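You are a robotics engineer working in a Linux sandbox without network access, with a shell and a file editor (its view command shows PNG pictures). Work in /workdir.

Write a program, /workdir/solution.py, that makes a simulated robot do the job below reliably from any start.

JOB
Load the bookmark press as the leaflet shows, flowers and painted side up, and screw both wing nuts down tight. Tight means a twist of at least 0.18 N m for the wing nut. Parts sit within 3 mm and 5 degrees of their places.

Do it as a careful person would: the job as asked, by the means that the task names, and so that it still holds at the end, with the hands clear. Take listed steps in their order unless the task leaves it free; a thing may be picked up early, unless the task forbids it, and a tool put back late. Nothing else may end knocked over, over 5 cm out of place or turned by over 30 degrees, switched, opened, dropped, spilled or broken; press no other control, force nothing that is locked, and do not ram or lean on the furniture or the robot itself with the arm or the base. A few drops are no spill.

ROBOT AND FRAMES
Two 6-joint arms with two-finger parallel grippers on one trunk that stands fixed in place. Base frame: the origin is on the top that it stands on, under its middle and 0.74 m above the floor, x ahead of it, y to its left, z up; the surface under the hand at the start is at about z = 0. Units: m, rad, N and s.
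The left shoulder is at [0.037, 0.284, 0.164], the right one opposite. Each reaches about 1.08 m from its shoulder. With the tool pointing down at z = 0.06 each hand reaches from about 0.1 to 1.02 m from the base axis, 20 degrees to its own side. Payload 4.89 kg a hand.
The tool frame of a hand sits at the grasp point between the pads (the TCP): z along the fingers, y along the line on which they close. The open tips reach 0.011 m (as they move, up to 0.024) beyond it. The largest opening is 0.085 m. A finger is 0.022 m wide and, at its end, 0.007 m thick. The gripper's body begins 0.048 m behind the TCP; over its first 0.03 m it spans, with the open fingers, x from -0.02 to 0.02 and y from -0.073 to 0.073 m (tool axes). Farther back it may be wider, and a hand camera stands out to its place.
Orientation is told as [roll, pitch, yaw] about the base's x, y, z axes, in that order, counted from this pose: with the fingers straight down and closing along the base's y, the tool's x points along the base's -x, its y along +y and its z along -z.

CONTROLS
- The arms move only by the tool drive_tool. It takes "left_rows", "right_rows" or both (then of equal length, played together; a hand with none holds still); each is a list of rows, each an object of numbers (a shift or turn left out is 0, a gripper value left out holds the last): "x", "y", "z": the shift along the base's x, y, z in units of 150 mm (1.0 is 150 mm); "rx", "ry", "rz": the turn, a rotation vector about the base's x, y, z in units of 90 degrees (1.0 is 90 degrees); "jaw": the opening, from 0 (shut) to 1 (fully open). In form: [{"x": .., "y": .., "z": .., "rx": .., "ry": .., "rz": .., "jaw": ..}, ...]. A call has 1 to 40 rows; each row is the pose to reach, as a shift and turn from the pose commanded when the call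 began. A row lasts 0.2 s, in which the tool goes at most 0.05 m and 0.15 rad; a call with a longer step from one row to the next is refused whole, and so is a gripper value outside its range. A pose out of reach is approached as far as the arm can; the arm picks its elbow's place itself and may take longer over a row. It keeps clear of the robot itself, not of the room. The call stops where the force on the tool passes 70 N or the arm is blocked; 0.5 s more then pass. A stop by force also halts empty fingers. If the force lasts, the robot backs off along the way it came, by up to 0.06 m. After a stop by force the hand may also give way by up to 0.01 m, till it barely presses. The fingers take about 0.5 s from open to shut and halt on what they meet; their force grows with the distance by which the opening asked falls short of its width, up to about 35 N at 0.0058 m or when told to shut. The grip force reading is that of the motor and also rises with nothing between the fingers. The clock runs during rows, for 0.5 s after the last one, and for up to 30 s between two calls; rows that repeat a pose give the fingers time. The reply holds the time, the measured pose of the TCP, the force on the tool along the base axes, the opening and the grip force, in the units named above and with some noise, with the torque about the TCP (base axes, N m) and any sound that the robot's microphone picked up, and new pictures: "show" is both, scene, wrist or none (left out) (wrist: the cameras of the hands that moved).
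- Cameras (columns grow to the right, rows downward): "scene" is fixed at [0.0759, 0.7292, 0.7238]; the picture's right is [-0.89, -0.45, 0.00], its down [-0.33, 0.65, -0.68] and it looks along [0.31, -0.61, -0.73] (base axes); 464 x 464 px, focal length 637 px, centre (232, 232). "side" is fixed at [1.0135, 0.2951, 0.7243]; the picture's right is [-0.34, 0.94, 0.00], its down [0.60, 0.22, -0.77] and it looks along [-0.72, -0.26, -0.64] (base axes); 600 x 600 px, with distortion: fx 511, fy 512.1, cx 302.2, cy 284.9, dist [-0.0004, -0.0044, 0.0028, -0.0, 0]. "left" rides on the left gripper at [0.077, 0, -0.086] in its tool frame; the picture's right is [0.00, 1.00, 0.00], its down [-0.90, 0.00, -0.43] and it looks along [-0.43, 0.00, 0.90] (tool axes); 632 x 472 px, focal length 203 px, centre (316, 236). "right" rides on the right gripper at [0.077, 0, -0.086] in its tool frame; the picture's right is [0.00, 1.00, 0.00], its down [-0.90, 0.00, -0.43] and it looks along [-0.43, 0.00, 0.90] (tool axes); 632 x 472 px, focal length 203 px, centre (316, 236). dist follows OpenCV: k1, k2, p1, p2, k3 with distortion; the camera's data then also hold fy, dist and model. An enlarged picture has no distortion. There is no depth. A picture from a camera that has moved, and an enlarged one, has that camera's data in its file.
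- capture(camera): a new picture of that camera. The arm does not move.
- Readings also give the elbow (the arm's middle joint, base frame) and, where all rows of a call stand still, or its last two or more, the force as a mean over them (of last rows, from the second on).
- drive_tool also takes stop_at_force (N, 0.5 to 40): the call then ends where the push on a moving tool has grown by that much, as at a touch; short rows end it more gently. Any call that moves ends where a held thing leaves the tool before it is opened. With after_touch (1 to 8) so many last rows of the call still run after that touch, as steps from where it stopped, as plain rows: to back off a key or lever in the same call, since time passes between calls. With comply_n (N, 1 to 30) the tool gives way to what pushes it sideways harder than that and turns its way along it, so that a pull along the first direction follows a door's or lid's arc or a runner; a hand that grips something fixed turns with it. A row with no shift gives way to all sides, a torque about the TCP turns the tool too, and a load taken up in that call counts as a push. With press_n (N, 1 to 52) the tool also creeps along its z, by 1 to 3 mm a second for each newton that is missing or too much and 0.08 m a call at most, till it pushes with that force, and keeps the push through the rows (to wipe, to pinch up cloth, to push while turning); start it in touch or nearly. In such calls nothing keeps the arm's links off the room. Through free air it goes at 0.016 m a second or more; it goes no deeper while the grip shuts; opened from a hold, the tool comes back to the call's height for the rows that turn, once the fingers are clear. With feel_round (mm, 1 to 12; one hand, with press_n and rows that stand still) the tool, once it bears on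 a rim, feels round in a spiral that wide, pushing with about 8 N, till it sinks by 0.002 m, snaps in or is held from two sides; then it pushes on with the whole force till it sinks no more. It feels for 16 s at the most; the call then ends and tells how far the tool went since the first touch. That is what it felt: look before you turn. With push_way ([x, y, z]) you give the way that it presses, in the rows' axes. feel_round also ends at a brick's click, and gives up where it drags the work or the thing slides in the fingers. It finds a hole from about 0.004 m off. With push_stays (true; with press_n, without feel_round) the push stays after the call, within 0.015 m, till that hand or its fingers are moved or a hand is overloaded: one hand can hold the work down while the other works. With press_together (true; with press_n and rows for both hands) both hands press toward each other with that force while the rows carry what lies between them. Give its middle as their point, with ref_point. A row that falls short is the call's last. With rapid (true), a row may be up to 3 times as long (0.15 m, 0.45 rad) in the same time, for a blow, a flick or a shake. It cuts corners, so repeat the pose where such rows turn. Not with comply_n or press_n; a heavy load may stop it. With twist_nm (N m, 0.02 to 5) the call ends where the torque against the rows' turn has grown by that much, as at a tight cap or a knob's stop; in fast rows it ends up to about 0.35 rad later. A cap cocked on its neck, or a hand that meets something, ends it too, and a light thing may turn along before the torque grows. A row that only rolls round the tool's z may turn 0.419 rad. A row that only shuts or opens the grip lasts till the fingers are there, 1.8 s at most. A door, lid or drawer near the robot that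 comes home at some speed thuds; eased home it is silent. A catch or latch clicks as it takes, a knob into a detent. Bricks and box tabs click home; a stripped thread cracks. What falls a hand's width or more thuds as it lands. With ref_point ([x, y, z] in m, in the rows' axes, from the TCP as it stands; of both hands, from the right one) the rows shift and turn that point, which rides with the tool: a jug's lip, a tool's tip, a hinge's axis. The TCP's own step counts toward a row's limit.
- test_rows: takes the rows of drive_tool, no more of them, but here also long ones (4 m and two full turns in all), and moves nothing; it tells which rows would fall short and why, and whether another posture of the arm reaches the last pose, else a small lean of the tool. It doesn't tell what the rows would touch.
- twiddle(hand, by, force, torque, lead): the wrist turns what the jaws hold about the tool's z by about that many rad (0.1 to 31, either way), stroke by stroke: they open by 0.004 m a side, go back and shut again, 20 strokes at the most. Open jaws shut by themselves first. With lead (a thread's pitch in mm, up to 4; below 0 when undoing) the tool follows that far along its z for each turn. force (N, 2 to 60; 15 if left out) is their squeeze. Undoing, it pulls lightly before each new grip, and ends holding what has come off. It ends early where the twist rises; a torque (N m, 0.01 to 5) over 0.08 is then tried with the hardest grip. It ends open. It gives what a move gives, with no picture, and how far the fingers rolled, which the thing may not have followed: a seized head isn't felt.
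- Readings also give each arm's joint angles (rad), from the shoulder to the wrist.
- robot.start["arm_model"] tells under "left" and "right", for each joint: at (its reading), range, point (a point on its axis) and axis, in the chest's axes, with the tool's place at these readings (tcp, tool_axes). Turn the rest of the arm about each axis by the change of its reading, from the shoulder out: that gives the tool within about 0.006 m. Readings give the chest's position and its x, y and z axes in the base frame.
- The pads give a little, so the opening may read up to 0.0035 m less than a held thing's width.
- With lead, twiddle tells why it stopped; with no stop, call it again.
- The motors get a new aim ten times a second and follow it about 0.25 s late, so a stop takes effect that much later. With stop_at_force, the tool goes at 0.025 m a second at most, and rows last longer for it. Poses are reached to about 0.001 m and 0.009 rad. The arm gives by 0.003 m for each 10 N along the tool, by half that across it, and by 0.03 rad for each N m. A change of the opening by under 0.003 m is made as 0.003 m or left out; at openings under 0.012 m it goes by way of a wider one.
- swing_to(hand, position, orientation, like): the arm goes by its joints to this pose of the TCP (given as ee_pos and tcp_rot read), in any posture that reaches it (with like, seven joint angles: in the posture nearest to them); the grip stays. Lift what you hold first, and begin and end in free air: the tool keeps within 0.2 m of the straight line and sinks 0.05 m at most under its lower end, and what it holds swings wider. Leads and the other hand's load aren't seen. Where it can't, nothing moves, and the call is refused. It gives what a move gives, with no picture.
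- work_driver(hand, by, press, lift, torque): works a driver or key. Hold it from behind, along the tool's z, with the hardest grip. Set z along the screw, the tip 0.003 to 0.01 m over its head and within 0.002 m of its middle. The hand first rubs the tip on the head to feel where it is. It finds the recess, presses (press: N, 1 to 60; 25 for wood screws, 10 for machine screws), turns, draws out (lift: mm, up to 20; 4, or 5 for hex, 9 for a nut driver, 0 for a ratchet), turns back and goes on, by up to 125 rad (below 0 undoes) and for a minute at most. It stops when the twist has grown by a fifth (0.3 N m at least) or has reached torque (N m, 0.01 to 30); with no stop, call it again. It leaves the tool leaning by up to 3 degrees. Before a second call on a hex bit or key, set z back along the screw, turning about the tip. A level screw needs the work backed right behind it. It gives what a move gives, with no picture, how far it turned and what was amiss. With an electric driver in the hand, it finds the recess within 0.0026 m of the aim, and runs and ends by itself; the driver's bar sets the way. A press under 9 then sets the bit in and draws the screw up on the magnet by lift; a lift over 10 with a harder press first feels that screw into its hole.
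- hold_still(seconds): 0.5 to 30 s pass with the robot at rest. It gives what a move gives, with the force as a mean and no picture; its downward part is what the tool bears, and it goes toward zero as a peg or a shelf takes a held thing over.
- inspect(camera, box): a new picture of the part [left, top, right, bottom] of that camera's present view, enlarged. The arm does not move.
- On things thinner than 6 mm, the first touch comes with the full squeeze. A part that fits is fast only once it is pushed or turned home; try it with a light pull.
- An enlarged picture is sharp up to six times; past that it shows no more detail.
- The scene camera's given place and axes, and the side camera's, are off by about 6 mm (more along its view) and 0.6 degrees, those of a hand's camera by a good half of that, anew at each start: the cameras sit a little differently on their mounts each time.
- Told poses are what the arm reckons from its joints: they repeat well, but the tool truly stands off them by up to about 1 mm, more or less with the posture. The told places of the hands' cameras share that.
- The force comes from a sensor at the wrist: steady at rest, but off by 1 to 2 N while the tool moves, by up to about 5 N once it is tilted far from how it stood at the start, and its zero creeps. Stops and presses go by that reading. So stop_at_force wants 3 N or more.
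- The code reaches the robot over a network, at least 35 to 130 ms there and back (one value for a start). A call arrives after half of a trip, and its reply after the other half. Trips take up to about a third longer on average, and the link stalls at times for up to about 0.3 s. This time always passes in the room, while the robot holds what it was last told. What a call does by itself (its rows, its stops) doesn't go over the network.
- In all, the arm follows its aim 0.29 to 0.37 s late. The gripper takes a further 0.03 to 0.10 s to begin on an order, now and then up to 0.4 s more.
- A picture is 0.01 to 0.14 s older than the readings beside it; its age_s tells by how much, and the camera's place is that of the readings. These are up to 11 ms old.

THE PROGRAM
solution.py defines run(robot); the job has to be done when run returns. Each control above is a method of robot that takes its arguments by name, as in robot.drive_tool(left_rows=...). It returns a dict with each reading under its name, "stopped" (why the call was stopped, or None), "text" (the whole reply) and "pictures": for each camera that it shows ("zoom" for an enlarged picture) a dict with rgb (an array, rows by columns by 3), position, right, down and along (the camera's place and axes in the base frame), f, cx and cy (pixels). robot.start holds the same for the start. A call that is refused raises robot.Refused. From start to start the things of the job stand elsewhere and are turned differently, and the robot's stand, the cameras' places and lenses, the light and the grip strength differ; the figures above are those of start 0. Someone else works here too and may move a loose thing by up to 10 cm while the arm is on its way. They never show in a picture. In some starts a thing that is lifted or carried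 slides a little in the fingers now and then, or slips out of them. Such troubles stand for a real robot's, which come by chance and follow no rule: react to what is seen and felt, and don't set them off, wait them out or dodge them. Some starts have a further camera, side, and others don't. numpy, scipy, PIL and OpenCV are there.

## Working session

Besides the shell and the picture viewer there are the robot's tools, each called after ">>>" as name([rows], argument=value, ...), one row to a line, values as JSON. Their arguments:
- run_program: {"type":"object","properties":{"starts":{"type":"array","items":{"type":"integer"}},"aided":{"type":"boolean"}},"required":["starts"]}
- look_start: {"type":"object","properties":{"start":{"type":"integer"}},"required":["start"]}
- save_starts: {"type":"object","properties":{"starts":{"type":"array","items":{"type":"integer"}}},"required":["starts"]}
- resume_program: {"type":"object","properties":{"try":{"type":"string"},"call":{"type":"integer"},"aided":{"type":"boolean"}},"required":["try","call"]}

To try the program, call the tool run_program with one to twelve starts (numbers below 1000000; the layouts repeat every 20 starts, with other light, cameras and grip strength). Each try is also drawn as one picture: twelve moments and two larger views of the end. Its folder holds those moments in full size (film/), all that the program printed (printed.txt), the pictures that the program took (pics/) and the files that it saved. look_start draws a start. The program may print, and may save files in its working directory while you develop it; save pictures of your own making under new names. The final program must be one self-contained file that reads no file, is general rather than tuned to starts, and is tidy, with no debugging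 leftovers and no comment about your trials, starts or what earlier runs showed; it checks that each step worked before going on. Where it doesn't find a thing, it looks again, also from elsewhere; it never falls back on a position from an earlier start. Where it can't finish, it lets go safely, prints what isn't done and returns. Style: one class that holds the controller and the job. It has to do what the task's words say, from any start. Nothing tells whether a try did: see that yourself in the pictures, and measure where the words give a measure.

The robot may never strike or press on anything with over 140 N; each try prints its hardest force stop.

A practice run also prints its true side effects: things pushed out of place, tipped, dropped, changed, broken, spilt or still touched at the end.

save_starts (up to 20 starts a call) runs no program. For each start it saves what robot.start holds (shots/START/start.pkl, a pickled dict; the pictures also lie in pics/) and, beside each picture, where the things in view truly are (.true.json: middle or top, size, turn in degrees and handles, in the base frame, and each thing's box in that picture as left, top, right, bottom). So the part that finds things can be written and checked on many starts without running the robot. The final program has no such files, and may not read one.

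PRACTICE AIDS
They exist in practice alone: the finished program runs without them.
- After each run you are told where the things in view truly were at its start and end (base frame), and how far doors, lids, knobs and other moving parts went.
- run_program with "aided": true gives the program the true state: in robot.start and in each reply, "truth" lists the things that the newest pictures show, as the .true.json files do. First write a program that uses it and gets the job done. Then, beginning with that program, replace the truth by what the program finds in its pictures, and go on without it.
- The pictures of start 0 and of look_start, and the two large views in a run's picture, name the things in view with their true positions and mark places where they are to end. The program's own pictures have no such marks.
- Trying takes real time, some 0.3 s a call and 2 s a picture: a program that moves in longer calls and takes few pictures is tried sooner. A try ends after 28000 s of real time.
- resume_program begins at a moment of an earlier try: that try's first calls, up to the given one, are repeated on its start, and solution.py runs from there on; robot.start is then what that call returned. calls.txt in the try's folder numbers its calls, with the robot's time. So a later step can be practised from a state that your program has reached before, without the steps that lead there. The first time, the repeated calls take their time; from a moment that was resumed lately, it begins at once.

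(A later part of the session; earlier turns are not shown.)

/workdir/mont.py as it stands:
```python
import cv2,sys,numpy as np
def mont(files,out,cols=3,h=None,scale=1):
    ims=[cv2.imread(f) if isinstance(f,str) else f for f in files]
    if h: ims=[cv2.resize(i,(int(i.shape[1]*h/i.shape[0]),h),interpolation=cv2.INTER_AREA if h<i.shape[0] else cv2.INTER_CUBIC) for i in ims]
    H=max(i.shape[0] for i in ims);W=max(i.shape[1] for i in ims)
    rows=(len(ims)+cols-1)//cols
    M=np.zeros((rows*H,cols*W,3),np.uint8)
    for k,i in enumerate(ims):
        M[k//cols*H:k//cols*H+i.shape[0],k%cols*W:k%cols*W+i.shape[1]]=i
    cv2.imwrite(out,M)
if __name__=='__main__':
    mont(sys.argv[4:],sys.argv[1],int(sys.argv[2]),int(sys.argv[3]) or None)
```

```bash
cd /workdir && sed -n 1,420p solution.py
```

```text
"""Load the bookmark press in the leaflet's order and screw both wing nuts tight.

Poses are 4 x 4 matrices in the base frame. Things are found by matching the edges of their
shapes to the pictures of the hand cameras, which are calibrated on the sheets first.
"""
import contextlib
import functools
import itertools

import cv2
import numpy as np
from numpy.linalg import inv, norm
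from scipy.optimize import least_squares
from scipy.spatial.transform import Rotation

DEG = np.pi / 180
UP = np.array([0.0, 0.0, 1.0])
DOWN = np.diag([-1.0, 1.0, -1.0])
SIDE = {"left": 1, "right": -1}
OTHER = {"left": "right", "right": "left"}
TABLE = np.array([[0, 0, 1, 0]])       # a solid is given by the planes that bound it
MISHAPS = (RuntimeError, ValueError)   # a step did not work, or its pictures gave nothing to reckon with

# The layers from the base up, as the leaflet shows them.
ORDER = ("card", "pansy blotter", "card", "daisy blotter", "card", "painted board")
THICKNESS = {"base": 0.020, "card": 0.004, "pansy blotter": 0.005, "daisy blotter": 0.005, "painted board": 0.012}
# Colours as (log red/green, log blue/green), counted from the table's wood.
TINT = {"base": (0.17, -0.19), "card": (0.055, -0.06), "pansy blotter": (-0.115, 0.16), "daisy blotter": (0.04, 0.26),
        "painted board": (-0.68, 0.22), "steel": (-0.13, 0.22), "leaflet": (-0.09, 0.14)}

BOARD_TOP, RAIL_TOP = 0.009, 0.019
SHEET_WIDTH = 0.056
BOLT_X, BOLT_TOP, THREAD_PITCH = 0.078, 0.063, 0.001
THREAD_BITE = 0.0024   # how far a nut is down its bolt, at the least, when the thread has taken it
NUT_SPAN, NUT_HEIGHT = 0.032, 0.018
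WING_MM = [(4.5, 1.3), (12.2, 4.8), (12.9, 5.8), (16, 14.4), (15.9, 15.7), (15.1, 17.2), (13.8, 18), (9.3, 18),
           (8.2, 17.4), (7.5, 16.2), (4.5, 5.6)]
TWIST = 0.31       # N m, well over the 0.18 that counts as tight
HOLD_DOWN = 25     # N on the nut, so that the loose press does not turn along
TRAVEL_Z = 0.12
WALL_CORNER = (0.24, 0.6)   # a wall stands at the table's left edge: from this x on, and this far from its middle
SLACK = 0.008      # how much wider than a part the fingers open for it
NUT_OPENING = NUT_SPAN + SLACK
ARM_GIVE = (0.00015, 0.00015, 0.0003)   # m per N, with the fingers down

# Where the left hand looks from (x, y, z, yaw in degrees); the right hand mirrors it.
OVERVIEW = ((0.39, 0.15, 0.24, 0), (0.37, 0.33, 0.22, 0), (0.34, 0.26, 0.22, 110), (0.34, 0.26, 0.22, -110))
CLOSE_VIEWS = ((0.36, 0.27, 0.13, -110), (0.41, 0.24, 0.13, 0), (0.36, 0.27, 0.13, 110))
# How a sheet may lie: the height of its middle, and its slope along and across in degrees.
LEANS = ((0.016, 0, 22), (0.032, 0, 18), (0.018, 8, 0), (0.038, 17, 0), (0.02, 0, 38), (0.035, 0, 38), (0.025, 10, 18),
         (0.025, 10, -18), (0.045, 28, 0), (0.025, 0, 54), (0.05, 0, 54), (0.028, 0, 70), (0.058, 0, 35))
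LIES = [(z, 0, 0) for z in (0.025, 0.005, 0.045, 0.068)]
LIES += [(z, sign * along, sign * across) for z, along, across in LEANS for sign in (-1, 1)]
LIES += [(z, 0, 90) for z in (0.028, 0.04, 0.052, 0.064)]
# How a nut may lie: the slope of its bore and its roll about it, in degrees. The first is upright.
NUT_ATTITUDES = [(0, 0), (180, 0), *itertools.product((30, 55, 72, 90, 115, 135, 155), (0, -19, 19, -40, 40))]
# How far a fit may move a sheet (x, y, z, and about them) that lies at a known height, about so, or anyhow.
FLAT = (0.01, 0.01, 1e-5, 1e-4, 1e-4, 0.05)
STEADY = (0.01, 0.01, 0.004, 0.02, 0.03, 0.05)
LOOSE = (0.01, 0.01, 0.01, 0.2, 0.1, 0.05)


# ---------------------------------------------------------------- poses

def rot(vector):
    return cv2.Rodrigues(np.asarray(vector, float))[0]


def unrot(matrix):
    return Rotation.from_matrix(matrix).as_rotvec()


def wrap(angle):
    return (angle + np.pi) % (2 * np.pi) - np.pi


def frame(place=(0, 0, 0), axes=np.eye(3)):
    pose = np.eye(4)
    pose[:3, :3], pose[:3, 3] = axes, place
    return pose


def level(x, y, z, yaw=0.0):
    return frame([x, y, z], rot(UP * yaw))


def tool_at(place, yaw=0.0, pitch=0.0, bank=0.0):
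    """A pose with the fingers down; a positive pitch leans the hand so that its camera rises."""
    return frame(place, rot(UP * yaw) @ rot([bank, 0, 0]) @ rot([0, pitch, 0]) @ DOWN)


def apply(pose, points):
    return np.asarray(points, float) @ pose[:3, :3].T + pose[:3, 3]


def shifted(pose, by):
    return frame(pose[:3, 3] + by, pose[:3, :3])


def heading(pose):
    return np.arctan2(pose[1, 0], pose[0, 0])


def tilt(pose):
    return np.arccos(np.clip(pose[2, 2], -1, 1))


def gap(a, b):
    """Distance and angle between two poses."""
    return norm(a[:3, 3] - b[:3, 3]), norm(unrot(a[:3, :3] @ b[:3, :3].T))


def lean_and_yaw(tool):
    back = -tool[:3, 2]
    lean = np.cross(UP, back) * np.arctan2(norm(back[:2]), back[2]) / max(norm(back[:2]), 1e-12)
    return lean, heading(rot(-lean) @ tool[:3, :3] @ DOWN)


def between(start, goal, step, long_way=False):
    """Tool poses, one for each row, from start to goal."""
    (lean, yaw), (goal_lean, goal_yaw) = lean_and_yaw(start), lean_and_yaw(goal)
    turn, shift = wrap(goal_yaw - yaw), goal[:3, 3] - start[:3, 3]
    turn -= long_way * 2 * np.pi * np.sign(turn)
    count = int(max(norm(shift) / step, (abs(turn) + norm(goal_lean - lean)) / 0.14)) + 1
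    return [frame(start[:3, 3] + shift * t, rot(lean + (goal_lean - lean) * t) @ rot(UP * (yaw + turn * t)) @ DOWN)
            for t in np.arange(1, count + 1) / count]


# ---------------------------------------------------------------- shapes

def box(x0, x1, y0, y1):
    return np.array([[x0, y0], [x1, y0], [x1, y1], [x0, y1]])


def grid(xs, ys):
    return np.array([[x, y, 0] for x in xs for y in ys])


def circle(radius, x=0.0, corners=16):
    angles = np.arange(corners) * 2 * np.pi / corners
    return np.c_[x + radius * np.cos(angles), radius * np.sin(angles)]


def prism(polygon, low, high, spacing=None, place=np.eye(4), rims=(-1, 1)):
    """A convex prism as bounding planes and edge samples (point, tangent, both face normals, smoothness).

    With no height it is the rim of a hole; with no spacing it only hides things.
    """
    corner = np.c_[polygon, np.zeros(len(polygon))]
    side = np.roll(corner, -1, 0) - corner
    tangent = side / norm(side, axis=1, keepdims=True)
    normal = np.cross(tangent, UP)
    planes = np.r_[np.c_[normal, -np.sum(normal * corner, 1)], [[0, 0, 1, -high], [0, 0, -1, low]]] @ inv(place)

    def fractions(length):
        count = max(1, round(length / spacing))
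        return (np.arange(count) + 0.5) / count

    samples = []
    for i in range(len(corner) if spacing else 0):
        for rim in rims:
            start, wall = corner[i] + UP * (high if rim > 0 else low), normal[i] if high > low else UP * rim
            samples += [[start + t * side[i], tangent[i], wall, UP * rim, 0 * UP] for t in fractions(norm(side[i]))]
        if high > low:
            smooth = UP * (normal[i - 1] @ normal[i] > 0.3)
            samples += [[corner[i] + UP * (low + t * (high - low)), UP, normal[i - 1], normal[i], smooth]
                        for t in fractions(high - low)]
    edges = np.array(samples, float).reshape(-1, 5, 3)
    edges[:, :4] = edges[:, :4] @ place[:3, :3].T
    edges[:, 0] += place[:3, 3]
    return {"solids": [planes] if high > low else [], "edges": edges}


def join(*parts):
    return {"solids": [solid for part in parts for solid in part["solids"]],
            "edges": np.concatenate([part["edges"] for part in parts])}


def solids_at(shape, pose):
    return [solid @ inv(pose) for solid in shape["solids"]]


def sheet_shape(kind):
    """A sheet; the origin is the middle of its top."""
    holes = [prism(circle(0.0036, x), 0, 0, 0.005, rims=[1]) for x in (-BOLT_X, BOLT_X)]
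    return join(prism(box(-0.0949, 0.0949, -0.0279, 0.0279), -THICKNESS[kind], 0, 0.005), *holes)


def turned_over(kind, sheet):
    """The pose of the same sheet with its other side counted as the top."""
    return sheet @ frame(-THICKNESS[kind] * UP, rot([np.pi, 0, 0]))


def press_shape(top):
    """The base with its bolts and a stack that ends at this height; the origin is the middle of that top."""
    bottom = THICKNESS["base"] - top
    parts = [prism(circle(0.003, x, 8), 0, BOLT_TOP - top, 0.005, rims=[1]) for x in (-BOLT_X, BOLT_X)]
    parts += [prism(box(-0.0949, 0.0949, -0.0279, 0.0279), bottom, 0, 0.005)] if bottom < 0 else []
    return join(prism(box(-0.0998, 0.0998, -0.0348, 0.0348), -top, bottom - 0.0006, 0.005), *parts)


def rest_board_shape():
    """A board with two rails for three sheets; the origin is on the table, under the middle sheet."""
    rails = [prism(box(x - 0.004, x + 0.004, -0.12, 0.12), BOARD_TOP, RAIL_TOP, 0.01) for x in (-0.0525, 0.0525)]
    return join(prism(box(-0.173, 0.107, -0.12, 0.12), 0, BOARD_TOP, 0.01), *rails)


def bolt_shape(length):
    """The free end of a bolt; the origin is the middle of its top."""
    return join(prism(circle(0.003), -length, -0.0008, 0.002, rims=[1]),
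                prism(circle(0.0022), -0.0008, 0, 0.002, rims=[1]))


def nut_shape():
    """A wing nut about its middle: x from wing tip to wing tip, z from the boss to the wings."""
    wing, foot = np.array(WING_MM) / 1000 - [0, NUT_HEIGHT / 2], 0.0001 - NUT_HEIGHT / 2
    wings = [prism(wing, -0.0012, 0.0012, 0.0016, frame(axes=rot(UP * yaw) @ rot([np.pi / 2, 0, 0])))
             for yaw in (0, np.pi)]
    bore = [prism(circle(0.0035), z, z, 0.002, rims=[rim]) for z, rim in ((foot, -1), (-0.001, 1))]
    return join(prism(circle(0.0068, corners=24), foot, -0.001, 0.0016), *wings, *bore)


def finger_reach(opening):
    """How far the finger tips stand beyond the TCP."""
    return np.sqrt(0.05715 ** 2 - (opening / 2 - 0.0054) ** 2) - 0.0329


def finger_corners(opening):
    return np.array([[x, y * opening / 2, finger_reach(opening)] for x in (-0.011, 0.011) for y in (-1, 1)])


def gripper_shape(opening, spacing=None):
    tip, root, half = finger_reach(opening), finger_reach(opening) - 0.04, opening / 2
    parts = [prism(box(-0.04, 0.04, -0.045, 0.045), -0.15, -0.064, spacing)]
    for mirror in (level(0, 0, 0), level(0, 0, 0, np.pi)):
        parts += [prism(box(-0.012, 0.012, half, half + 0.009), root, tip + 0.001, spacing, mirror),
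                  prism(box(-0.012, 0.012, half + 0.005, half + 0.016), root, tip - 0.008, spacing, mirror),
                  prism(box(-0.02, 0.02, min(half, 0.01 + opening / 5), half + 0.03), -0.09, root, spacing, mirror)]
    return join(*parts)


@functools.cache
def gripper_points(opening):
    """Points on the gripper's edges and on the ends of its fingers."""
    ends = grid(np.linspace(-0.012, 0.012, 7), np.outer((-1, 1), opening / 2 + np.array([0, 0.0045, 0.009])).ravel())
    return np.r_[gripper_shape(opening, 0.006)["edges"][:, 0] - 0.001 * UP, ends + finger_reach(opening) * UP]


def room(points, solids):
    """About the least distance from points to solids; below zero if they cut in."""
    return min((points @ solid[:, :3].T + solid[:, 3]).max(1).min() for solid in solids)


def lift_over(points, solids):
    """How far points have to rise to be above solids that stand on the table."""
    roofs = [solid[solid[:, 2] > -0.01] for solid in solids]
    return max((-(points @ roof[:, :3].T + roof[:, 3]) / np.maximum(roof[:, 2], 1e-6)).min(1).max() for roof in roofs)


def hidden(eye, points, solids):
    """Which points have a solid between them and the eye."""
    covered = np.zeros(len(points), bool)
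    for solid in solids:
        a, b = points @ solid[:, :3].T + solid[:, 3] + 1e-4, solid[:, :3] @ eye + solid[:, 3] + 1e-4
        crossing = a / (a - b + 1e-15)
        enter = np.where((a > 0) & (b <= 0), crossing, 0).max(1)
        leave = np.where((a <= 0) & (b > 0), crossing, 1).min(1)
        covered |= (enter < leave) & ~((a > 0) & (b > 0)).any(1)
    return covered


def outline(shape, pose, eye):
    """The points and tangents of the edges that a shape turns to the eye."""
    edges, eye = shape["edges"], apply(inv(pose), eye)
    one, other = (np.sum(edges[:, k] * (eye - edges[:, 0]), 1) > 0 for k in (2, 3))
    edges = edges[np.where(edges[:, 4, 2] > 0, one ^ other, one | other)]
    edges = edges[~hidden(eye, edges[:, 0], shape["solids"])]
    return apply(pose, edges[:, 0]), edges[:, 1] @ pose[:3, :3].T


# ---------------------------------------------------------------- pictures

def told_pose(picture):
    axes = np.column_stack([picture[key] for key in ("right", "down", "along")])
    return frame(picture["position"], Rotation.from_matrix(axes).as_matrix())


def project(view, points):
    seen = apply(inv(view["camera"]), points)
    return view["centre"] + view["f"] * seen[..., :2] / np.maximum(seen[..., 2:], 1e-4)


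def in_sight(view, points):
    pixels = project(view, points)
    inside = np.all((pixels > 2) & (pixels < np.array(view["image"].shape[1::-1]) - 3), 1)
    return inside & ~hidden(view["camera"][:3, 3], points, view["solids"])


def sample(image, pixels):
    return cv2.remap(image, pixels.astype(np.float32), None, cv2.INTER_LINEAR, borderMode=cv2.BORDER_REPLICATE)


def chroma(colours):
    logs = np.log(colours + 4)
    return logs[..., ::2] - logs[..., 1:2]


def top_view(view, middle, half, cell):
    """The picture redrawn on a level square (columns along x, rows along y), where it is valid, and its points."""
    steps = np.arange(-half, half + cell / 2, cell)
    points = np.stack(np.broadcast_arrays(middle[0] + steps[None], middle[1] + steps[:, None], middle[2]), -1)
    blur = int(cell * view["f"] / norm(view["camera"][:3, 3] - middle)) | 1
    image = sample(cv2.blur(view["image"], (blur, blur)), project(view, points))
    coarse = points[::3, ::3]
    valid = in_sight(view, coarse.reshape(-1, 3)).reshape(coarse.shape[:2]).astype(np.uint8)
    valid = cv2.resize(valid, image.shape[1::-1], interpolation=cv2.INTER_NEAREST)
    return image, cv2.erode(valid, np.ones((3, 3))) > 0, points


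def search(view, shape, guesses, radius, cell):
    """Slide guessed poses, all at one place, over the picture; yield the best matches first."""
    middle, eye = guesses[0][:3, 3], view["camera"][:3, 3]
    span, rim = int(radius / cell), int(1.15 * norm(shape["edges"][:, 0], axis=1).max() / cell) + 8
    image, valid, _ = top_view(view, middle, (span + rim) * cell, cell)
    image = np.log(cv2.GaussianBlur(image, (0, 0), 0.7) + 12)
    dx, dy = (cv2.Sobel(image, cv2.CV_32F, *order, scale=1 / 8) for order in ((1, 0), (0, 1)))
    slope = [norm(dx * float(np.cos(a)) + dy * float(np.sin(a)), axis=2) for a in np.arange(8) * np.pi / 8]
    contrast = [(slope[k] - slope[k - 4]) / (slope[k] + slope[k - 4] + 0.04) for k in range(8)]
    contrast = [np.where(valid, cv2.dilate(c, np.ones((2, 2))), np.float32(0.1)) for c in contrast]

    def cells(points):
        return (eye + (points - eye) * (middle[2] - eye[2]) / (points[:, 2:] - eye[2]) - middle)[:, :2] / cell

    matches, size = [], 2 * span + 1
    for guess in guesses:
        points, tangents = outline(shape, guess, eye)
        along = cells(points + 1e-4 * tangents) - cells(points)
        ways = np.round(np.arctan2(along[:, 0], -along[:, 1]) * 8 / np.pi).astype(int) % 8
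        total = np.zeros((size, size), np.float32)
        for (i, j), way in zip(np.clip(np.round(cells(points) + 0.5).astype(int) + rim, 0, 2 * rim), ways):
            total += contrast[way][j:j + size, i:i + size]
        peaks = (total == cv2.dilate(total, np.ones((9, 9)))) & (total > max(0.2 * len(points), 0.5 * total.max()))
        matches += [(total[j, i] / len(points), shifted(guess, [(i - span) * cell, (j - span) * cell, 0]))
                    for j, i in zip(*np.nonzero(peaks))]
    given = []
    for _, pose in sorted(matches, key=lambda match: -match[0])[:400]:
        if all(norm(pose[:3, 3] - old[:3, 3]) > 6 * cell or np.sum(pose[:3, :3] * old[:3, :3]) < 2.9 for old in given):
            given.append(pose)
            # A sloping shape looks turned when it is seen at another place than the guesses'.
            skew = np.cross(pose[:3, 3] - middle, pose[:3, 0])[2] * pose[2, 0] / (eye[2] - middle[2])
            yield frame(pose[:3, 3], rot(UP * skew) @ pose[:3, :3])


def edge_offsets(view, points, tangents, reach):
    """For each edge point: how far off the picture's edge lies, its strength, in which direction, within what reach."""
    pixels = project(view, points)
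    along = project(view, points + 1e-4 * tangents) - pixels
    along /= norm(along, axis=1, keepdims=True) + 1e-12
    across = along[:, ::-1] * [-1, 1]
    way = np.stack([np.sum((project(view, points + 1e-4 * axis) - pixels) * across, 1) for axis in np.eye(3)], 1) / 1e-4
    scale = norm(way, axis=1) + 1e-9
    limit = np.maximum(reach * scale, 1.2)[:, None]
    steps = np.arange(-np.ceil(limit.max()) - 1.5, np.ceil(limit.max()) + 1.6, 0.5)
    profile = sum(sample(view["image"], (pixels + k * along)[:, None] + steps[:, None] * across[:, None])
                  for k in (-1, 0, 1)) / 3
    slope, steps = norm(profile[:, 2:] - profile[:, :-2], axis=2), steps[2:-2]
    before, here, after = slope[:, :-2], slope[:, 1:-1], slope[:, 2:]
    strength = here / (here + 0.025 * (profile.mean((1, 2))[:, None] + 40))
    strength *= (here >= before) & (here > after) & (np.abs(steps) <= limit)
    best = np.arange(len(points)), (strength ** 2 * np.exp(-(steps / limit) ** 2)).argmax(1)
    fraction = 0.25 * (after - before)[best] / ((2 * here - before - after)[best] + 1e-9)
    offset = steps[best[1]] + np.clip(fraction, -0.25, 0.25)
    return offset / scale, strength[best], way / scale[:, None], limit[:, 0] / scale


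def fit(views, shape, guess, freedom, reach=0.003):
    """Pull a shape onto the pictures' edges, moving about as much as freedom allows in its own six axes.

    Returns the pose and how well the edges bear it out, from 0 to 1.
    """
    pose, prior = guess, np.kron(np.eye(2), guess[:3, :3].T) / np.array(freedom)[:, None]
    for reach in np.geomspace(reach, 0.0004, 7):
        rows = [prior]
        wanted = [prior @ np.r_[guess[:3, 3] - pose[:3, 3], unrot(guess[:3, :3] @ pose[:3, :3].T)]]
        support, share = [], 0
        for view in views:
            points, tangents = outline(shape, pose, view["camera"][:3, 3])
            seen = in_sight(view, points)
            if seen.sum() < 8:
                continue
            offset, strength, way, limit = edge_offsets(view, points[seen], tangents[seen], reach)
            weight = strength / np.hypot(limit, 3 * offset)
            rows.append(np.c_[way, np.cross(points[seen] - pose[:3, 3], way)] * weight[:, None])
            wanted.append(offset * weight)
            support.append(strength * np.exp(-(1.5 * offset / limit) ** 2))
            share = max(share, seen.mean())
        if not support:
            return guess, 0.0
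        change = np.linalg.lstsq(np.vstack(rows), np.concatenate(wanted), rcond=None)[0]
        pose = frame(pose[:3, 3] + change[:3], rot(change[3:]) @ pose[:3, :3])
    return pose, np.concatenate(support).mean() * min(1, share / 0.4)


def distinct(sheets):
    """Of (pose, support) pairs, the best one for each sheet."""
    kept = []
    for pose, support in sorted(sheets, key=lambda sheet: -sheet[1]):
        if all(np.any(np.abs(apply(inv(old), pose[:3, 3]))[:2] > (0.15, 0.04)) for old, _ in kept):
            kept.append((pose, support))
    return kept


class BookmarkPress:
    """Drives both arms through the job. A step that did not work raises RuntimeError and is tried anew."""

    def __init__(self, robot):
        self.robot, self.now = robot, robot.start
        self.arms = robot.start["arm_model"]
        self.shapes = {kind: sheet_shape(kind) for kind in ORDER}
        self.shapes.update({"press": press_shape(THICKNESS["base"]), "rest board": rest_board_shape()})
```

>>> run_program(starts=[800,801,802,803,804,805,806,807,808,809])

```text
start 800: the program ran to its end; ended at 1229 s after 837 calls; force stops 0; side effects: none; picture: runs/070_start800/film.png
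truly, at the start (base frame, m): bookmark press base middle [0.322, 0.044, 0.031], turned 18.0 degrees; corrugated card middle [0.337, 0.252, 0.021], turned -7.0 degrees; pansy blotter middle [0.345, -0.341, 0.022], turned -2.0 degrees; corrugated card middle [0.349, -0.257, 0.021], turned -2.0 degrees; daisy blotter middle [0.358, 0.419, 0.022], turned -7.0 degrees; corrugated card middle [0.348, 0.335, 0.021], turned -7.0 degrees; painted press board middle [0.352, -0.173, 0.025], turned -2.0 degrees; wing nut middle [0.48, 0.139, 0.007], turned -33.0 degrees; wing nut middle [0.472, -0.039, 0.007], turned -117.0 degrees; bookmark press leaflet middle [0.614, 0.014, 0.133], turned -91.0 degrees; blotter rest board middle [0.316, -0.256, 0.01], turned -92.0 degrees; brush washer plug middle [0.824, 0.2, 0.06], turned 90.0 degrees; card rest board middle [0.315, 0.34, 0.01], turned -97.0 degrees; clear case lid middle [0.555, 0.178, -0.148], turned 0.0 degrees; brush washer cord middle [0.863, 0.195, 0.009]; bud vase middle [0.85, 0.0, 0.067], turned 0.0 degrees
truly, at the end (base frame, m): bookmark press base middle [0.322, 0.046, 0.031], turned 16.0 degrees; corrugated card middle [0.323, 0.046, 0.031], turned 16.0 degrees; pansy blotter middle [0.323, 0.047, 0.026], turned 16.0 degrees; corrugated card middle [0.323, 0.047, 0.022], turned 16.0 degrees; daisy blotter middle [0.323, 0.046, 0.035], turned 16.0 degrees; corrugated card middle [0.323, 0.046, 0.04], turned 16.0 degrees; painted press board middle [0.323, 0.047, 0.048], turned 16.0 degrees; wing nut middle [0.397, 0.067, 0.063], turned -51.0 degrees; wing nut middle [0.247, 0.025, 0.063], turned 138.0 degrees; card rest board middle [0.315, 0.34, 0.01], turned -97.0 degrees
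The press is loaded and both wing nuts are tight.

start 801: the program ran to its end; ended at 1592 s after 1148 calls; force stops 0; side effects: none; picture: runs/070_start801/film.png
truly, at the start (base frame, m): bookmark press base middle [0.302, 0.061, 0.031], turned -112.0 degrees; corrugated card middle [0.313, 0.275, 0.021], turned 0.0 degrees; pansy blotter middle [0.334, -0.338, 0.022], turned 4.0 degrees; corrugated card middle [0.329, -0.254, 0.021], turned 4.0 degrees; daisy blotter middle [0.314, 0.443, 0.022], turned 0.0 degrees; corrugated card middle [0.314, 0.359, 0.021], turned 0.0 degrees; painted press board middle [0.324, -0.17, 0.025], turned 4.0 degrees; wing nut middle [0.102, 0.225, 0.007], turned -131.0 degrees; wing nut middle [0.37, -0.081, 0.007], turned 98.0 degrees; bookmark press leaflet middle [0.563, 0.036, 0.133], turned -88.0 degrees; pencil sharpener crank middle [0.887, -0.21, 0.119], turned to -0.0 degrees (shut 0.0, open 360.0); brush washer plug middle [0.774, 0.2, 0.06], turned 90.0 degrees; card rest board middle [0.281, 0.359, 0.01], turned -90.0 degrees; brush washer cord middle [0.813, 0.195, 0.009]; paint tube middle [0.89, -0.07, 0.064], turned 80.0 degrees; bud vase middle [0.8, 0.0, 0.067], turned 0.0 degrees
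truly, at the end (base frame, m): bookmark press base middle [0.302, 0.061, 0.031], turned -113.0 degrees; corrugated card middle [0.302, 0.06, 0.04], turned 67.0 degrees; pansy blotter middle [0.303, 0.061, 0.026], turned 67.0 degrees; corrugated card middle [0.303, 0.061, 0.022], turned 66.0 degrees; daisy blotter middle [0.302, 0.06, 0.035], turned 67.0 degrees; corrugated card middle [0.303, 0.061, 0.031], turned 66.0 degrees; painted press board middle [0.303, 0.061, 0.048], turned 67.0 degrees; wing nut middle [0.333, 0.133, 0.063], turned -47.0 degrees; wing nut middle [0.271, -0.01, 0.063], turned -46.0 degrees
truly, parts that move: pencil sharpener crank turns from 0 (shut) to 360 (open) degrees: -0 at the start, -0 to -0 on the way, -0 at the end
The press is loaded and both wing nuts are tight.

start 802: the program ran to its end; ended at 1189 s after 814 calls; force stops 0; side effects: none; picture: runs/070_start802/film.png
truly, at the start (base frame, m): bookmark press base middle [0.371, 0.034, 0.031], turned 104.0 degrees; corrugated card middle [0.349, 0.265, 0.021], turned -1.0 degrees; pansy blotter middle [0.388, -0.319, 0.022], turned 0.0 degrees; corrugated card middle [0.388, -0.235, 0.021], turned 0.0 degrees; daisy blotter middle [0.353, 0.433, 0.022], turned -1.0 degrees; corrugated card middle [0.351, 0.349, 0.021], turned -1.0 degrees; painted press board middle [0.388, -0.151, 0.025], turned 0.0 degrees; wing nut middle [0.396, 0.192, 0.007], turned -10.0 degrees; wing nut middle [0.193, -0.153, 0.007], turned -105.0 degrees; bookmark press leaflet middle [0.608, 0.044, 0.133], turned -90.0 degrees; brush washer plug middle [0.824, 0.2, 0.06], turned 90.0 degrees; brush washer cord middle [0.863, 0.195, 0.009]; bud vase middle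 [0.85, 0.0, 0.067], turned 0.0 degrees; pencil sharpener crank middle [0.937, -0.21, 0.119], turned to -0.0 degrees (shut 0.0, open 360.0); blotter rest board middle [0.355, -0.235, 0.01], turned -90.0 degrees; card rest board middle [0.318, 0.35, 0.01], turned -91.0 degrees
truly, at the end (base frame, m): bookmark press base middle [0.372, 0.033, 0.031], turned 104.0 degrees; corrugated card middle [0.371, 0.033, 0.031], turned -75.0 degrees; pansy blotter middle [0.371, 0.033, 0.026], turned -75.0 degrees; corrugated card middle [0.372, 0.032, 0.022], turned -76.0 degrees; daisy blotter middle [0.371, 0.033, 0.035], turned -76.0 degrees; corrugated card middle [0.371, 0.033, 0.04], turned -76.0 degrees; painted press board middle [0.371, 0.032, 0.048], turned -76.0 degrees; wing nut middle [0.352, 0.108, 0.063], turned -43.0 degrees; wing nut middle [0.391, -0.043, 0.063], turned -42.0 degrees; card rest board middle [0.318, 0.35, 0.01], turned -91.0 degrees
truly, parts that move: pencil sharpener crank turns from 0 (shut) to 360 (open) degrees: -0 at the start, -0 to -0 on the way, -0 at the end; pencil sharpener shavings tray slides from 0 (shut) to 55 (open) mm: 0 at the start, 0 to 0 on the way, 0 at the end
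The press is loaded and both wing nuts are tight.

start 803: the program ran to its end; ended at 1210 s after 762 calls; force stops 0; side effects: none; picture: runs/070_start803/film.png
truly, at the start (base frame, m): bookmark press base middle [0.352, 0.046, 0.031], turned 134.0 degrees; corrugated card middle [0.337, 0.251, 0.021], turned 0.0 degrees; pansy blotter middle [0.379, -0.305, 0.022], turned 15.0 degrees; corrugated card middle [0.357, -0.224, 0.021], turned 15.0 degrees; daisy blotter middle [0.336, 0.419, 0.022], turned 0.0 degrees; corrugated card middle [0.336, 0.335, 0.021], turned 0.0 degrees; painted press board middle [0.335, -0.143, 0.025], turned 15.0 degrees; wing nut middle [0.171, 0.272, 0.016], turned -18.0 degrees; wing nut middle [0.162, -0.167, 0.016], turned -58.0 degrees; bookmark press leaflet middle [0.61, 0.073, 0.133], turned -89.0 degrees; brush washer plug middle [0.824, 0.2, 0.06], turned 90.0 degrees; card rest board middle [0.303, 0.335, 0.01], turned -90.0 degrees; blotter rest board middle [0.325, -0.233, 0.01], turned -75.0 degrees; pencil sharpener crank middle [0.937, -0.21, 0.119], turned to -0.0 degrees (shut 0.0, open 360.0); bud vase middle [0.85, 0.0, 0.067], turned 0.0 degrees
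truly, at the end (base frame, m): bookmark press base middle [0.354, 0.049, 0.031], turned 134.0 degrees; corrugated card middle [0.355, 0.049, 0.031], turned -47.0 degrees; pansy blotter middle [0.355, 0.049, 0.026], turned -46.0 degrees; corrugated card middle [0.354, 0.048, 0.022], turned -46.0 degrees; daisy blotter middle [0.355, 0.048, 0.035], turned -46.0 degrees; corrugated card middle [0.354, 0.049, 0.04], turned -46.0 degrees; painted press board middle [0.355, 0.049, 0.048], turned -46.0 degrees; wing nut middle [0.3, 0.105, 0.063], turned 134.0 degrees; wing nut middle [0.408, -0.008, 0.063], turned -45.0 degrees
truly, parts that move: pencil sharpener crank turns from 0 (shut) to 360 (open) degrees: -0 at the start, -0 to -0 on the way, -0 at the end
The press is loaded and both wing nuts are tight.

start 804: the program ran to its end; ended at 1519 s after 1000 calls; force stops 0; side effects: none; picture: runs/070_start804/film.png
truly, at the start (base frame, m): bookmark press base middle [0.368, 0.092, 0.031], turned -54.0 degrees; corrugated card middle [0.388, 0.251, 0.021], turned 0.0 degrees; pansy blotter middle [0.373, -0.318, 0.022], turned -3.0 degrees; corrugated card middle [0.378, -0.234, 0.021], turned -3.0 degrees; daisy blotter middle [0.388, 0.419, 0.022], turned 0.0 degrees; corrugated card middle [0.388, 0.335, 0.021], turned 0.0 degrees; painted press board middle [0.384, -0.15, 0.025], turned -3.0 degrees; wing nut middle [0.171, 0.224, 0.007], turned 10.0 degrees; wing nut middle [0.163, -0.176, 0.007], turned -170.0 degrees; bookmark press leaflet middle [0.607, 0.05, 0.133], turned -90.0 degrees; brush washer plug middle [0.824, 0.2, 0.06], turned 90.0 degrees; card rest board middle [0.355, 0.335, 0.01], turned -90.0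 degrees; blotter rest board middle [0.346, -0.232, 0.01], turned -93.0 degrees; brush washer cord middle [0.863, 0.195, 0.009]; pencil sharpener crank middle [0.937, -0.21, 0.119], turned to -0.0 degrees (shut 0.0, open 360.0); brush washer bowl middle [0.96, 0.202, 0.083], turned 90.0 degrees
truly, at the end (base frame, m): bookmark press base middle [0.367, 0.09, 0.031], turned -55.0 degrees; corrugated card middle [0.368, 0.089, 0.031], turned -56.0 degrees; pansy blotter middle [0.367, 0.089, 0.026], turned -56.0 degrees; corrugated card middle [0.368, 0.089, 0.022], turned -56.0 degrees; daisy blotter middle [0.368, 0.09, 0.035], turned -56.0 degrees; corrugated card middle [0.368, 0.089, 0.04], turned -55.0 degrees; painted press board middle [0.367, 0.089, 0.048], turned -56.0 degrees; wing nut middle [0.323, 0.154, 0.063], turned -48.0 degrees; wing nut middle [0.412, 0.026, 0.063], turned 133.0 degrees; card rest board middle [0.355, 0.335, 0.01], turned -90.0 degrees
truly, parts that move: pencil sharpener crank turns from 0 (shut) to 360 (open) degrees: -0 at the start, -0 to -0 on the way, -0 at the end; pencil sharpener shavings tray slides from 0 (shut) to 55 (open) mm: 0 at the start, 0 to 0 on the way, 0 at the end
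The press is loaded and both wing nuts are tight.

start 805: the program ran to its end; ended at 1375 s after 966 calls; force stops 0; side effects: none; picture: runs/070_start805/film.png
truly, at the start (base frame, m): bookmark press base middle [0.29, 0.061, 0.031], turned 159.0 degrees; corrugated card middle [0.371, 0.235, 0.021], turned 9.0 degrees; pansy blotter middle [0.375, -0.327, 0.022], turned 4.0 degrees; corrugated card middle [0.369, -0.243, 0.021], turned 4.0 degrees; daisy blotter middle [0.344, 0.401, 0.022], turned 9.0 degrees; corrugated card middle [0.358, 0.318, 0.021], turned 9.0 degrees; painted press board middle [0.362, -0.159, 0.025], turned 4.0 degrees; wing nut middle [0.384, 0.487, 0.007], turned 83.0 degrees; wing nut middle [0.219, -0.128, 0.011], turned 8.0 degrees; bookmark press leaflet middle [0.616, 0.008, 0.133], turned -91.0 degrees; brush washer plug middle [0.824, 0.2, 0.06], turned 90.0 degrees; pencil sharpener crank middle [0.937, -0.21, 0.119], turned to -0.0 degrees (shut 0.0, open 360.0); card rest board middle [0.325, 0.313, 0.01], turned -81.0 degrees; bud vase middle [0.85, 0.0, 0.067], turned 0.0 degrees; blotter rest board middle [0.336, -0.246, 0.01], turned -86.0 degrees; clear case lid middle [0.555, 0.178, -0.148], turned 0.0 degrees
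truly, at the end (base frame, m): bookmark press base middle [0.293, 0.06, 0.031], turned 157.0 degrees; corrugated card middle [0.293, 0.06, 0.031], turned -23.0 degrees; pansy blotter middle [0.294, 0.061, 0.026], turned -23.0 degrees; corrugated card middle [0.293, 0.06, 0.022], turned -23.0 degrees; daisy blotter middle [0.293, 0.06, 0.035], turned -23.0 degrees; corrugated card middle [0.293, 0.06, 0.04], turned -23.0 degrees; painted press board middle [0.293, 0.061, 0.048], turned -23.0 degrees; wing nut middle [0.221, 0.09, 0.063], turned -55.0 degrees; wing nut middle [0.364, 0.03, 0.063], turned 128.0 degrees; card rest board middle [0.325, 0.313, 0.01], turned -81.0 degrees
truly, parts that move: pencil sharpener crank turns from 0 (shut) to 360 (open) degrees: -0 at the start, -0 to -0 on the way, -0 at the end
The press is loaded and both wing nuts are tight.

start 806: the program ran to its end; ended at 1099 s after 774 calls; force stops 0; side effects: none; picture: runs/070_start806/film.png
truly, at the start (base frame, m): bookmark press base middle [0.324, -0.051, 0.031], turned 126.0 degrees; corrugated card middle [0.313, 0.173, 0.021], turned 1.0 degrees; pansy blotter middle [0.338, -0.419, 0.022], turned 0.0 degrees; corrugated card middle [0.338, -0.335, 0.021], turned 0.0 degrees; daisy blotter middle [0.311, 0.341, 0.022], turned 1.0 degrees; corrugated card middle [0.312, 0.257, 0.021], turned 1.0 degrees; painted press board middle [0.338, -0.251, 0.025], turned 0.0 degrees; wing nut middle [0.182, 0.004, 0.007], turned -53.0 degrees; wing nut middle [0.142, -0.227, 0.007], turned -46.0 degrees; bookmark press leaflet middle [0.569, -0.049, 0.133], turned -91.0 degrees; bud vase middle [0.8, -0.1, 0.067], turned 0.0 degrees; brush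 washer cord middle [0.813, 0.095, 0.009]; pencil sharpener crank middle [0.887, -0.31, 0.119], turned to -0.0 degrees (shut 0.0, open 360.0)
truly, at the end (base frame, m): bookmark press base middle [0.325, -0.05, 0.031], turned 127.0 degrees; corrugated card middle [0.324, -0.049, 0.031], turned -53.0 degrees; pansy blotter middle [0.325, -0.05, 0.026], turned -53.0 degrees; corrugated card middle [0.325, -0.05, 0.022], turned -53.0 degrees; daisy blotter middle [0.325, -0.05, 0.035], turned -53.0 degrees; corrugated card middle [0.324, -0.05, 0.04], turned -53.0 degrees; painted press board middle [0.324, -0.05, 0.048], turned -53.0 degrees; wing nut middle [0.372, -0.112, 0.063], turned -45.0 degrees; wing nut middle [0.278, 0.012, 0.063], turned -43.0 degrees
truly, parts that move: pencil sharpener crank turns from 0 (shut) to 360 (open) degrees: -0 at the start, -0 to -0 on the way, -0 at the end
The press is loaded and both wing nuts are tight.

start 807: the program ran to its end; ended at 1239 s after 881 calls; force stops 0; side effects: none; picture: runs/070_start807/film.png
truly, at the start (base frame, m): bookmark press base middle [0.32, -0.042, 0.031], turned 108.0 degrees; corrugated card middle [0.375, 0.163, 0.021], turned -2.0 degrees; pansy blotter middle [0.366, -0.421, 0.022], turned -1.0 degrees; corrugated card middle [0.367, -0.337, 0.021], turned -1.0 degrees; daisy blotter middle [0.381, 0.331, 0.022], turned -2.0 degrees; corrugated card middle [0.378, 0.247, 0.021], turned -2.0 degrees; painted press board middle [0.369, -0.253, 0.025], turned -1.0 degrees; wing nut middle [0.24, 0.141, 0.015], turned 166.0 degrees; wing nut middle [0.315, -0.179, 0.007], turned -7.0 degrees; bookmark press leaflet middle [0.607, -0.07, 0.133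], turned -89.0 degrees; brush washer plug middle [0.824, 0.1, 0.06], turned 90.0 degrees; brush washer cord middle [0.863, 0.095, 0.009]; bud vase middle [0.85, -0.1, 0.067], turned 0.0 degrees; blotter rest board middle [0.334, -0.336, 0.01], turned -91.0 degrees; brush washer bowl middle [0.96, 0.102, 0.083], turned 90.0 degrees; brush washer scrub mat middle [0.96, 0.1, 0.057], turned to -0.0 degrees (shut 0.0, open 360.0)
truly, at the end (base frame, m): bookmark press base middle [0.32, -0.042, 0.031], turned 107.0 degrees; corrugated card middle [0.319, -0.042, 0.031], turned -73.0 degrees; pansy blotter middle [0.319, -0.042, 0.026], turned -73.0 degrees; corrugated card middle [0.319, -0.041, 0.022], turned -73.0 degrees; daisy blotter middle [0.319, -0.042, 0.035], turned -73.0 degrees; corrugated card middle [0.319, -0.042, 0.04], turned -73.0 degrees; painted press board middle [0.319, -0.042, 0.048], turned -73.0 degrees; wing nut middle [0.297, 0.032, 0.063], turned -49.0 degrees; wing nut middle [0.343, -0.117, 0.063], turned 137.0 degrees; blotter rest board middle [0.334, -0.336, 0.01], turned -91.0 degrees
truly, parts that move: brush washer scrub mat turns from 0 (shut) to 360 (open) degrees: -0 at the start, -0 to -0 on the way, -0 at the end
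The press is loaded and both wing nuts are tight.

start 808: the program ran to its end; ended at 1292 s after 949 calls; force stops 0; side effects: none; picture: runs/070_start808/film.png
truly, at the start (base frame, m): bookmark press base middle [0.261, -0.128, 0.031], turned -155.0 degrees; corrugated card middle [0.332, 0.104, 0.021], turned 6.0 degrees; pansy blotter middle [0.317, -0.481, 0.022], turned -6.0 degrees; corrugated card middle [0.325, -0.397, 0.021], turned -6.0 degrees; daisy blotter middle [0.316, 0.271, 0.022], turned 6.0 degrees; corrugated card middle [0.324, 0.187, 0.021], turned 6.0 degrees; painted press board middle [0.333, -0.313, 0.025], turned -6.0 degrees; wing nut middle [0.361, 0.004, 0.007], turned -10.0 degrees; wing nut middle [0.196, -0.42, 0.016], turned -82.0 degrees; bookmark press leaflet middle [0.568, -0.1, 0.133], turned -91.0 degrees; card rest board middle [0.291, 0.184, 0.01], turned -84.0 degrees; blotter rest board middle [0.292, -0.394, 0.01], turned -96.0 degrees
truly, at the end (base frame, m): bookmark press base middle [0.261, -0.127, 0.031], turned -156.0 degrees; corrugated card middle [0.26, -0.127, 0.031], turned 24.0 degrees; pansy blotter middle [0.261, -0.127, 0.026], turned 24.0 degrees; corrugated card middle [0.261, -0.127, 0.022], turned 24.0 degrees; daisy blotter middle [0.26, -0.127, 0.035], turned 24.0 degrees; corrugated card middle [0.26, -0.127, 0.04], turned 24.0 degrees; painted press board middle [0.26, -0.127, 0.048], turned 24.0 degrees; wing nut middle [0.189, -0.158, 0.063], turned -52.0 degrees; wing nut middle [0.332, -0.096, 0.063], turned 132.0 degrees
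The press is loaded and both wing nuts are tight.

start 809: the program ran to its end; ended at 1107 s after 816 calls; force stops 0; side effects: none; picture: runs/070_start809/film.png
truly, at the start (base frame, m): bookmark press base middle [0.27, -0.071, 0.031], turned -2.0 degrees; corrugated card middle [0.33, 0.154, 0.021], turned 2.0 degrees; pansy blotter middle [0.338, -0.419, 0.022], turned 0.0 degrees; corrugated card middle [0.338, -0.335, 0.021], turned 0.0 degrees; daisy blotter middle [0.325, 0.322, 0.022], turned 2.0 degrees; corrugated card middle [0.327, 0.238, 0.021], turned 2.0 degrees; painted press board middle [0.338, -0.251, 0.025], turned 0.0 degrees; wing nut middle [0.115, 0.159, 0.007], turned 87.0 degrees; wing nut middle [0.386, -0.481, 0.007], turned -144.0 degrees; bookmark press leaflet middle [0.557, -0.05, 0.133], turned -90.0 degrees; brush washer plug middle [0.774, 0.1, 0.06], turned 90.0 degrees; card rest board middle [0.294, 0.237, 0.01], turned -88.0 degrees; bud vase middle [0.8, -0.1, 0.067], turned 0.0 degrees; lid rest board middle [0.505, 0.05, -0.164], turned -90.0 degrees; brush washer cord middle [0.813, 0.095, 0.009]; blotter rest board middle [0.305, -0.335, 0.01], turned -90.0 degrees
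truly, at the end (base frame, m): bookmark press base middle [0.269, -0.067, 0.031], turned -5.0 degrees; corrugated card middle [0.268, -0.066, 0.031], turned -5.0 degrees; pansy blotter middle [0.268, -0.067, 0.026], turned -5.0 degrees; corrugated card middle [0.268, -0.066, 0.022], turned -5.0 degrees; daisy blotter middle [0.268, -0.067, 0.035], turned -5.0 degrees; corrugated card middle [0.268, -0.067, 0.04], turned -5.0 degrees; painted press board middle [0.268, -0.066, 0.048], turned -5.0 degrees; wing nut middle [0.191, -0.06, 0.063], turned -54.0 degrees; wing nut middle [0.347, -0.073, 0.063], turned -51.0 degrees
truly, parts that move: mailer right inner wall turns from 90 (shut) to 0 (open) degrees: 0 at the start, 0 to 0 on the way, 0 at the end
The press is loaded and both wing nuts are tight.
```

```bash
cd /workdir && cat faces.py | head -50; cat tl.py | head -50; ls runs/070_start801 | head; ls runs/070_start801/pics | wc -l
```

```text
import sys,glob,json,cv2,numpy as np,re
from mont import mont
# usage: faces.py out run:x,y,yaw ...
tiles=[]
for a in sys.argv[2:]:
    run,rest=a.split(':'); x,y,yaw=map(float,rest.split(',')); yaw=np.radians(yaw)
    u,v=np.meshgrid(np.linspace(-0.115,0.115,300),np.linspace(0.045,-0.045,117))
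    best={}
    for f in sorted(glob.glob(f'runs/{run}/pics/*.png'),key=lambda f:int(f.split('/')[-1].split('_')[0])):
        if not re.search(r'_(left|right)\.png',f): continue
        try: c=json.load(open(f[:-4]+'.json'))
        except: continue
        c=c.get('camera',c) if isinstance(c.get('camera'),dict) else c
        im=None
        for name,z in (('pansy',0.029),('daisy',0.038),('paint',0.054)):
            P=np.stack([x+u*np.cos(yaw)-v*np.sin(yaw),y+u*np.sin(yaw)+v*np.cos(yaw),z+0*u],-1)-c['position']
            d=P@c['along']
            if d.min()<0.05 or d.mean()>0.4: continue
            px=(P@c['right']/d*c['f']+c['cx']).astype('f4'); py=(P@c['down']/d*c['f']+c['cy']).astype('f4')
            if px.min()<0 or px.max()>632 or py.min()<0 or py.max()>472: continue
            if im is None: im=cv2.imread(f)
            t=cv2.remap(im,px,py,cv2.INTER_LINEAR); h=cv2.cvtColor(t,cv2.COLOR_BGR2HSV)[25:92,30:270].astype(int)
            H,S,V=h[...,0],h[...,1],h[...,2]
            s={'pansy':np.mean((H>120)&(H<155)&(S>70)&(V>30)),'daisy':np.mean((H>19)&(H<32)&(S>170)&(V>90)),'paint':np.mean((H>75)&(H<100)&(S>70))}[name]
            if s>{'pansy':0.05,'daisy':0.04,'paint':0.35}[name]: best[name]=(t,f.split('/')[-1])
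    for name in ('pansy','daisy','paint'):
        t,f=best.get(name,(np.zeros((117,300,3),np.uint8),'none')); t=t.copy()
        cv2.putText(t,run[-3:]+' '+f[:-4],(2,12),0,0.4,(0,0,255),1); tiles.append(t)
mont(tiles,sys.argv[1],3)
import sys,glob,json,cv2,numpy as np,re
from mont import mont
run,t0,t1=sys.argv[1],float(sys.argv[2]),float(sys.argv[3]); kind=sys.argv[4] if len(sys.argv)>4 else 'zoom'
h=int(sys.argv[5]) if len(sys.argv)>5 else 110
calls=[l.split() for l in open(f'runs/{run}/calls.txt')]
pc=[(int(c[0]),float(c[1]),c[3]) for c in calls if c[3] in('capture','inspect')]
fs=sorted([f for f in glob.glob(f'runs/{run}/pics/*.png') if '/000_' not in f],key=lambda f:int(f.split('/')[-1].split('_')[0]))
print(len(pc),len(fs))
tiles=[]
for (n,t,k),f in zip(pc,fs):
    if t0<=t<=t1 and (kind=='all' or (kind=='zoom')==('zoom' in f)):
        c=json.load(open(f[:-4]+'.json')); im=cv2.imread(f); im=cv2.resize(im,(h*4//3,h),interpolation=cv2.INTER_AREA)
        cv2.putText(im,f'{t:.0f} #{n}',(2,12),0,0.42,(0,0,255),1); cv2.putText(im,'%.2f %.2f %.2f'%tuple(c['position']),(2,h-4),0,0.36,(0,255,255),1); tiles.append(im)
print(len(tiles)); mont(tiles,'tl.png',1480//(h*4//3))
calls.txt
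film
film.png
pics
printed.txt
solution.py
572
```

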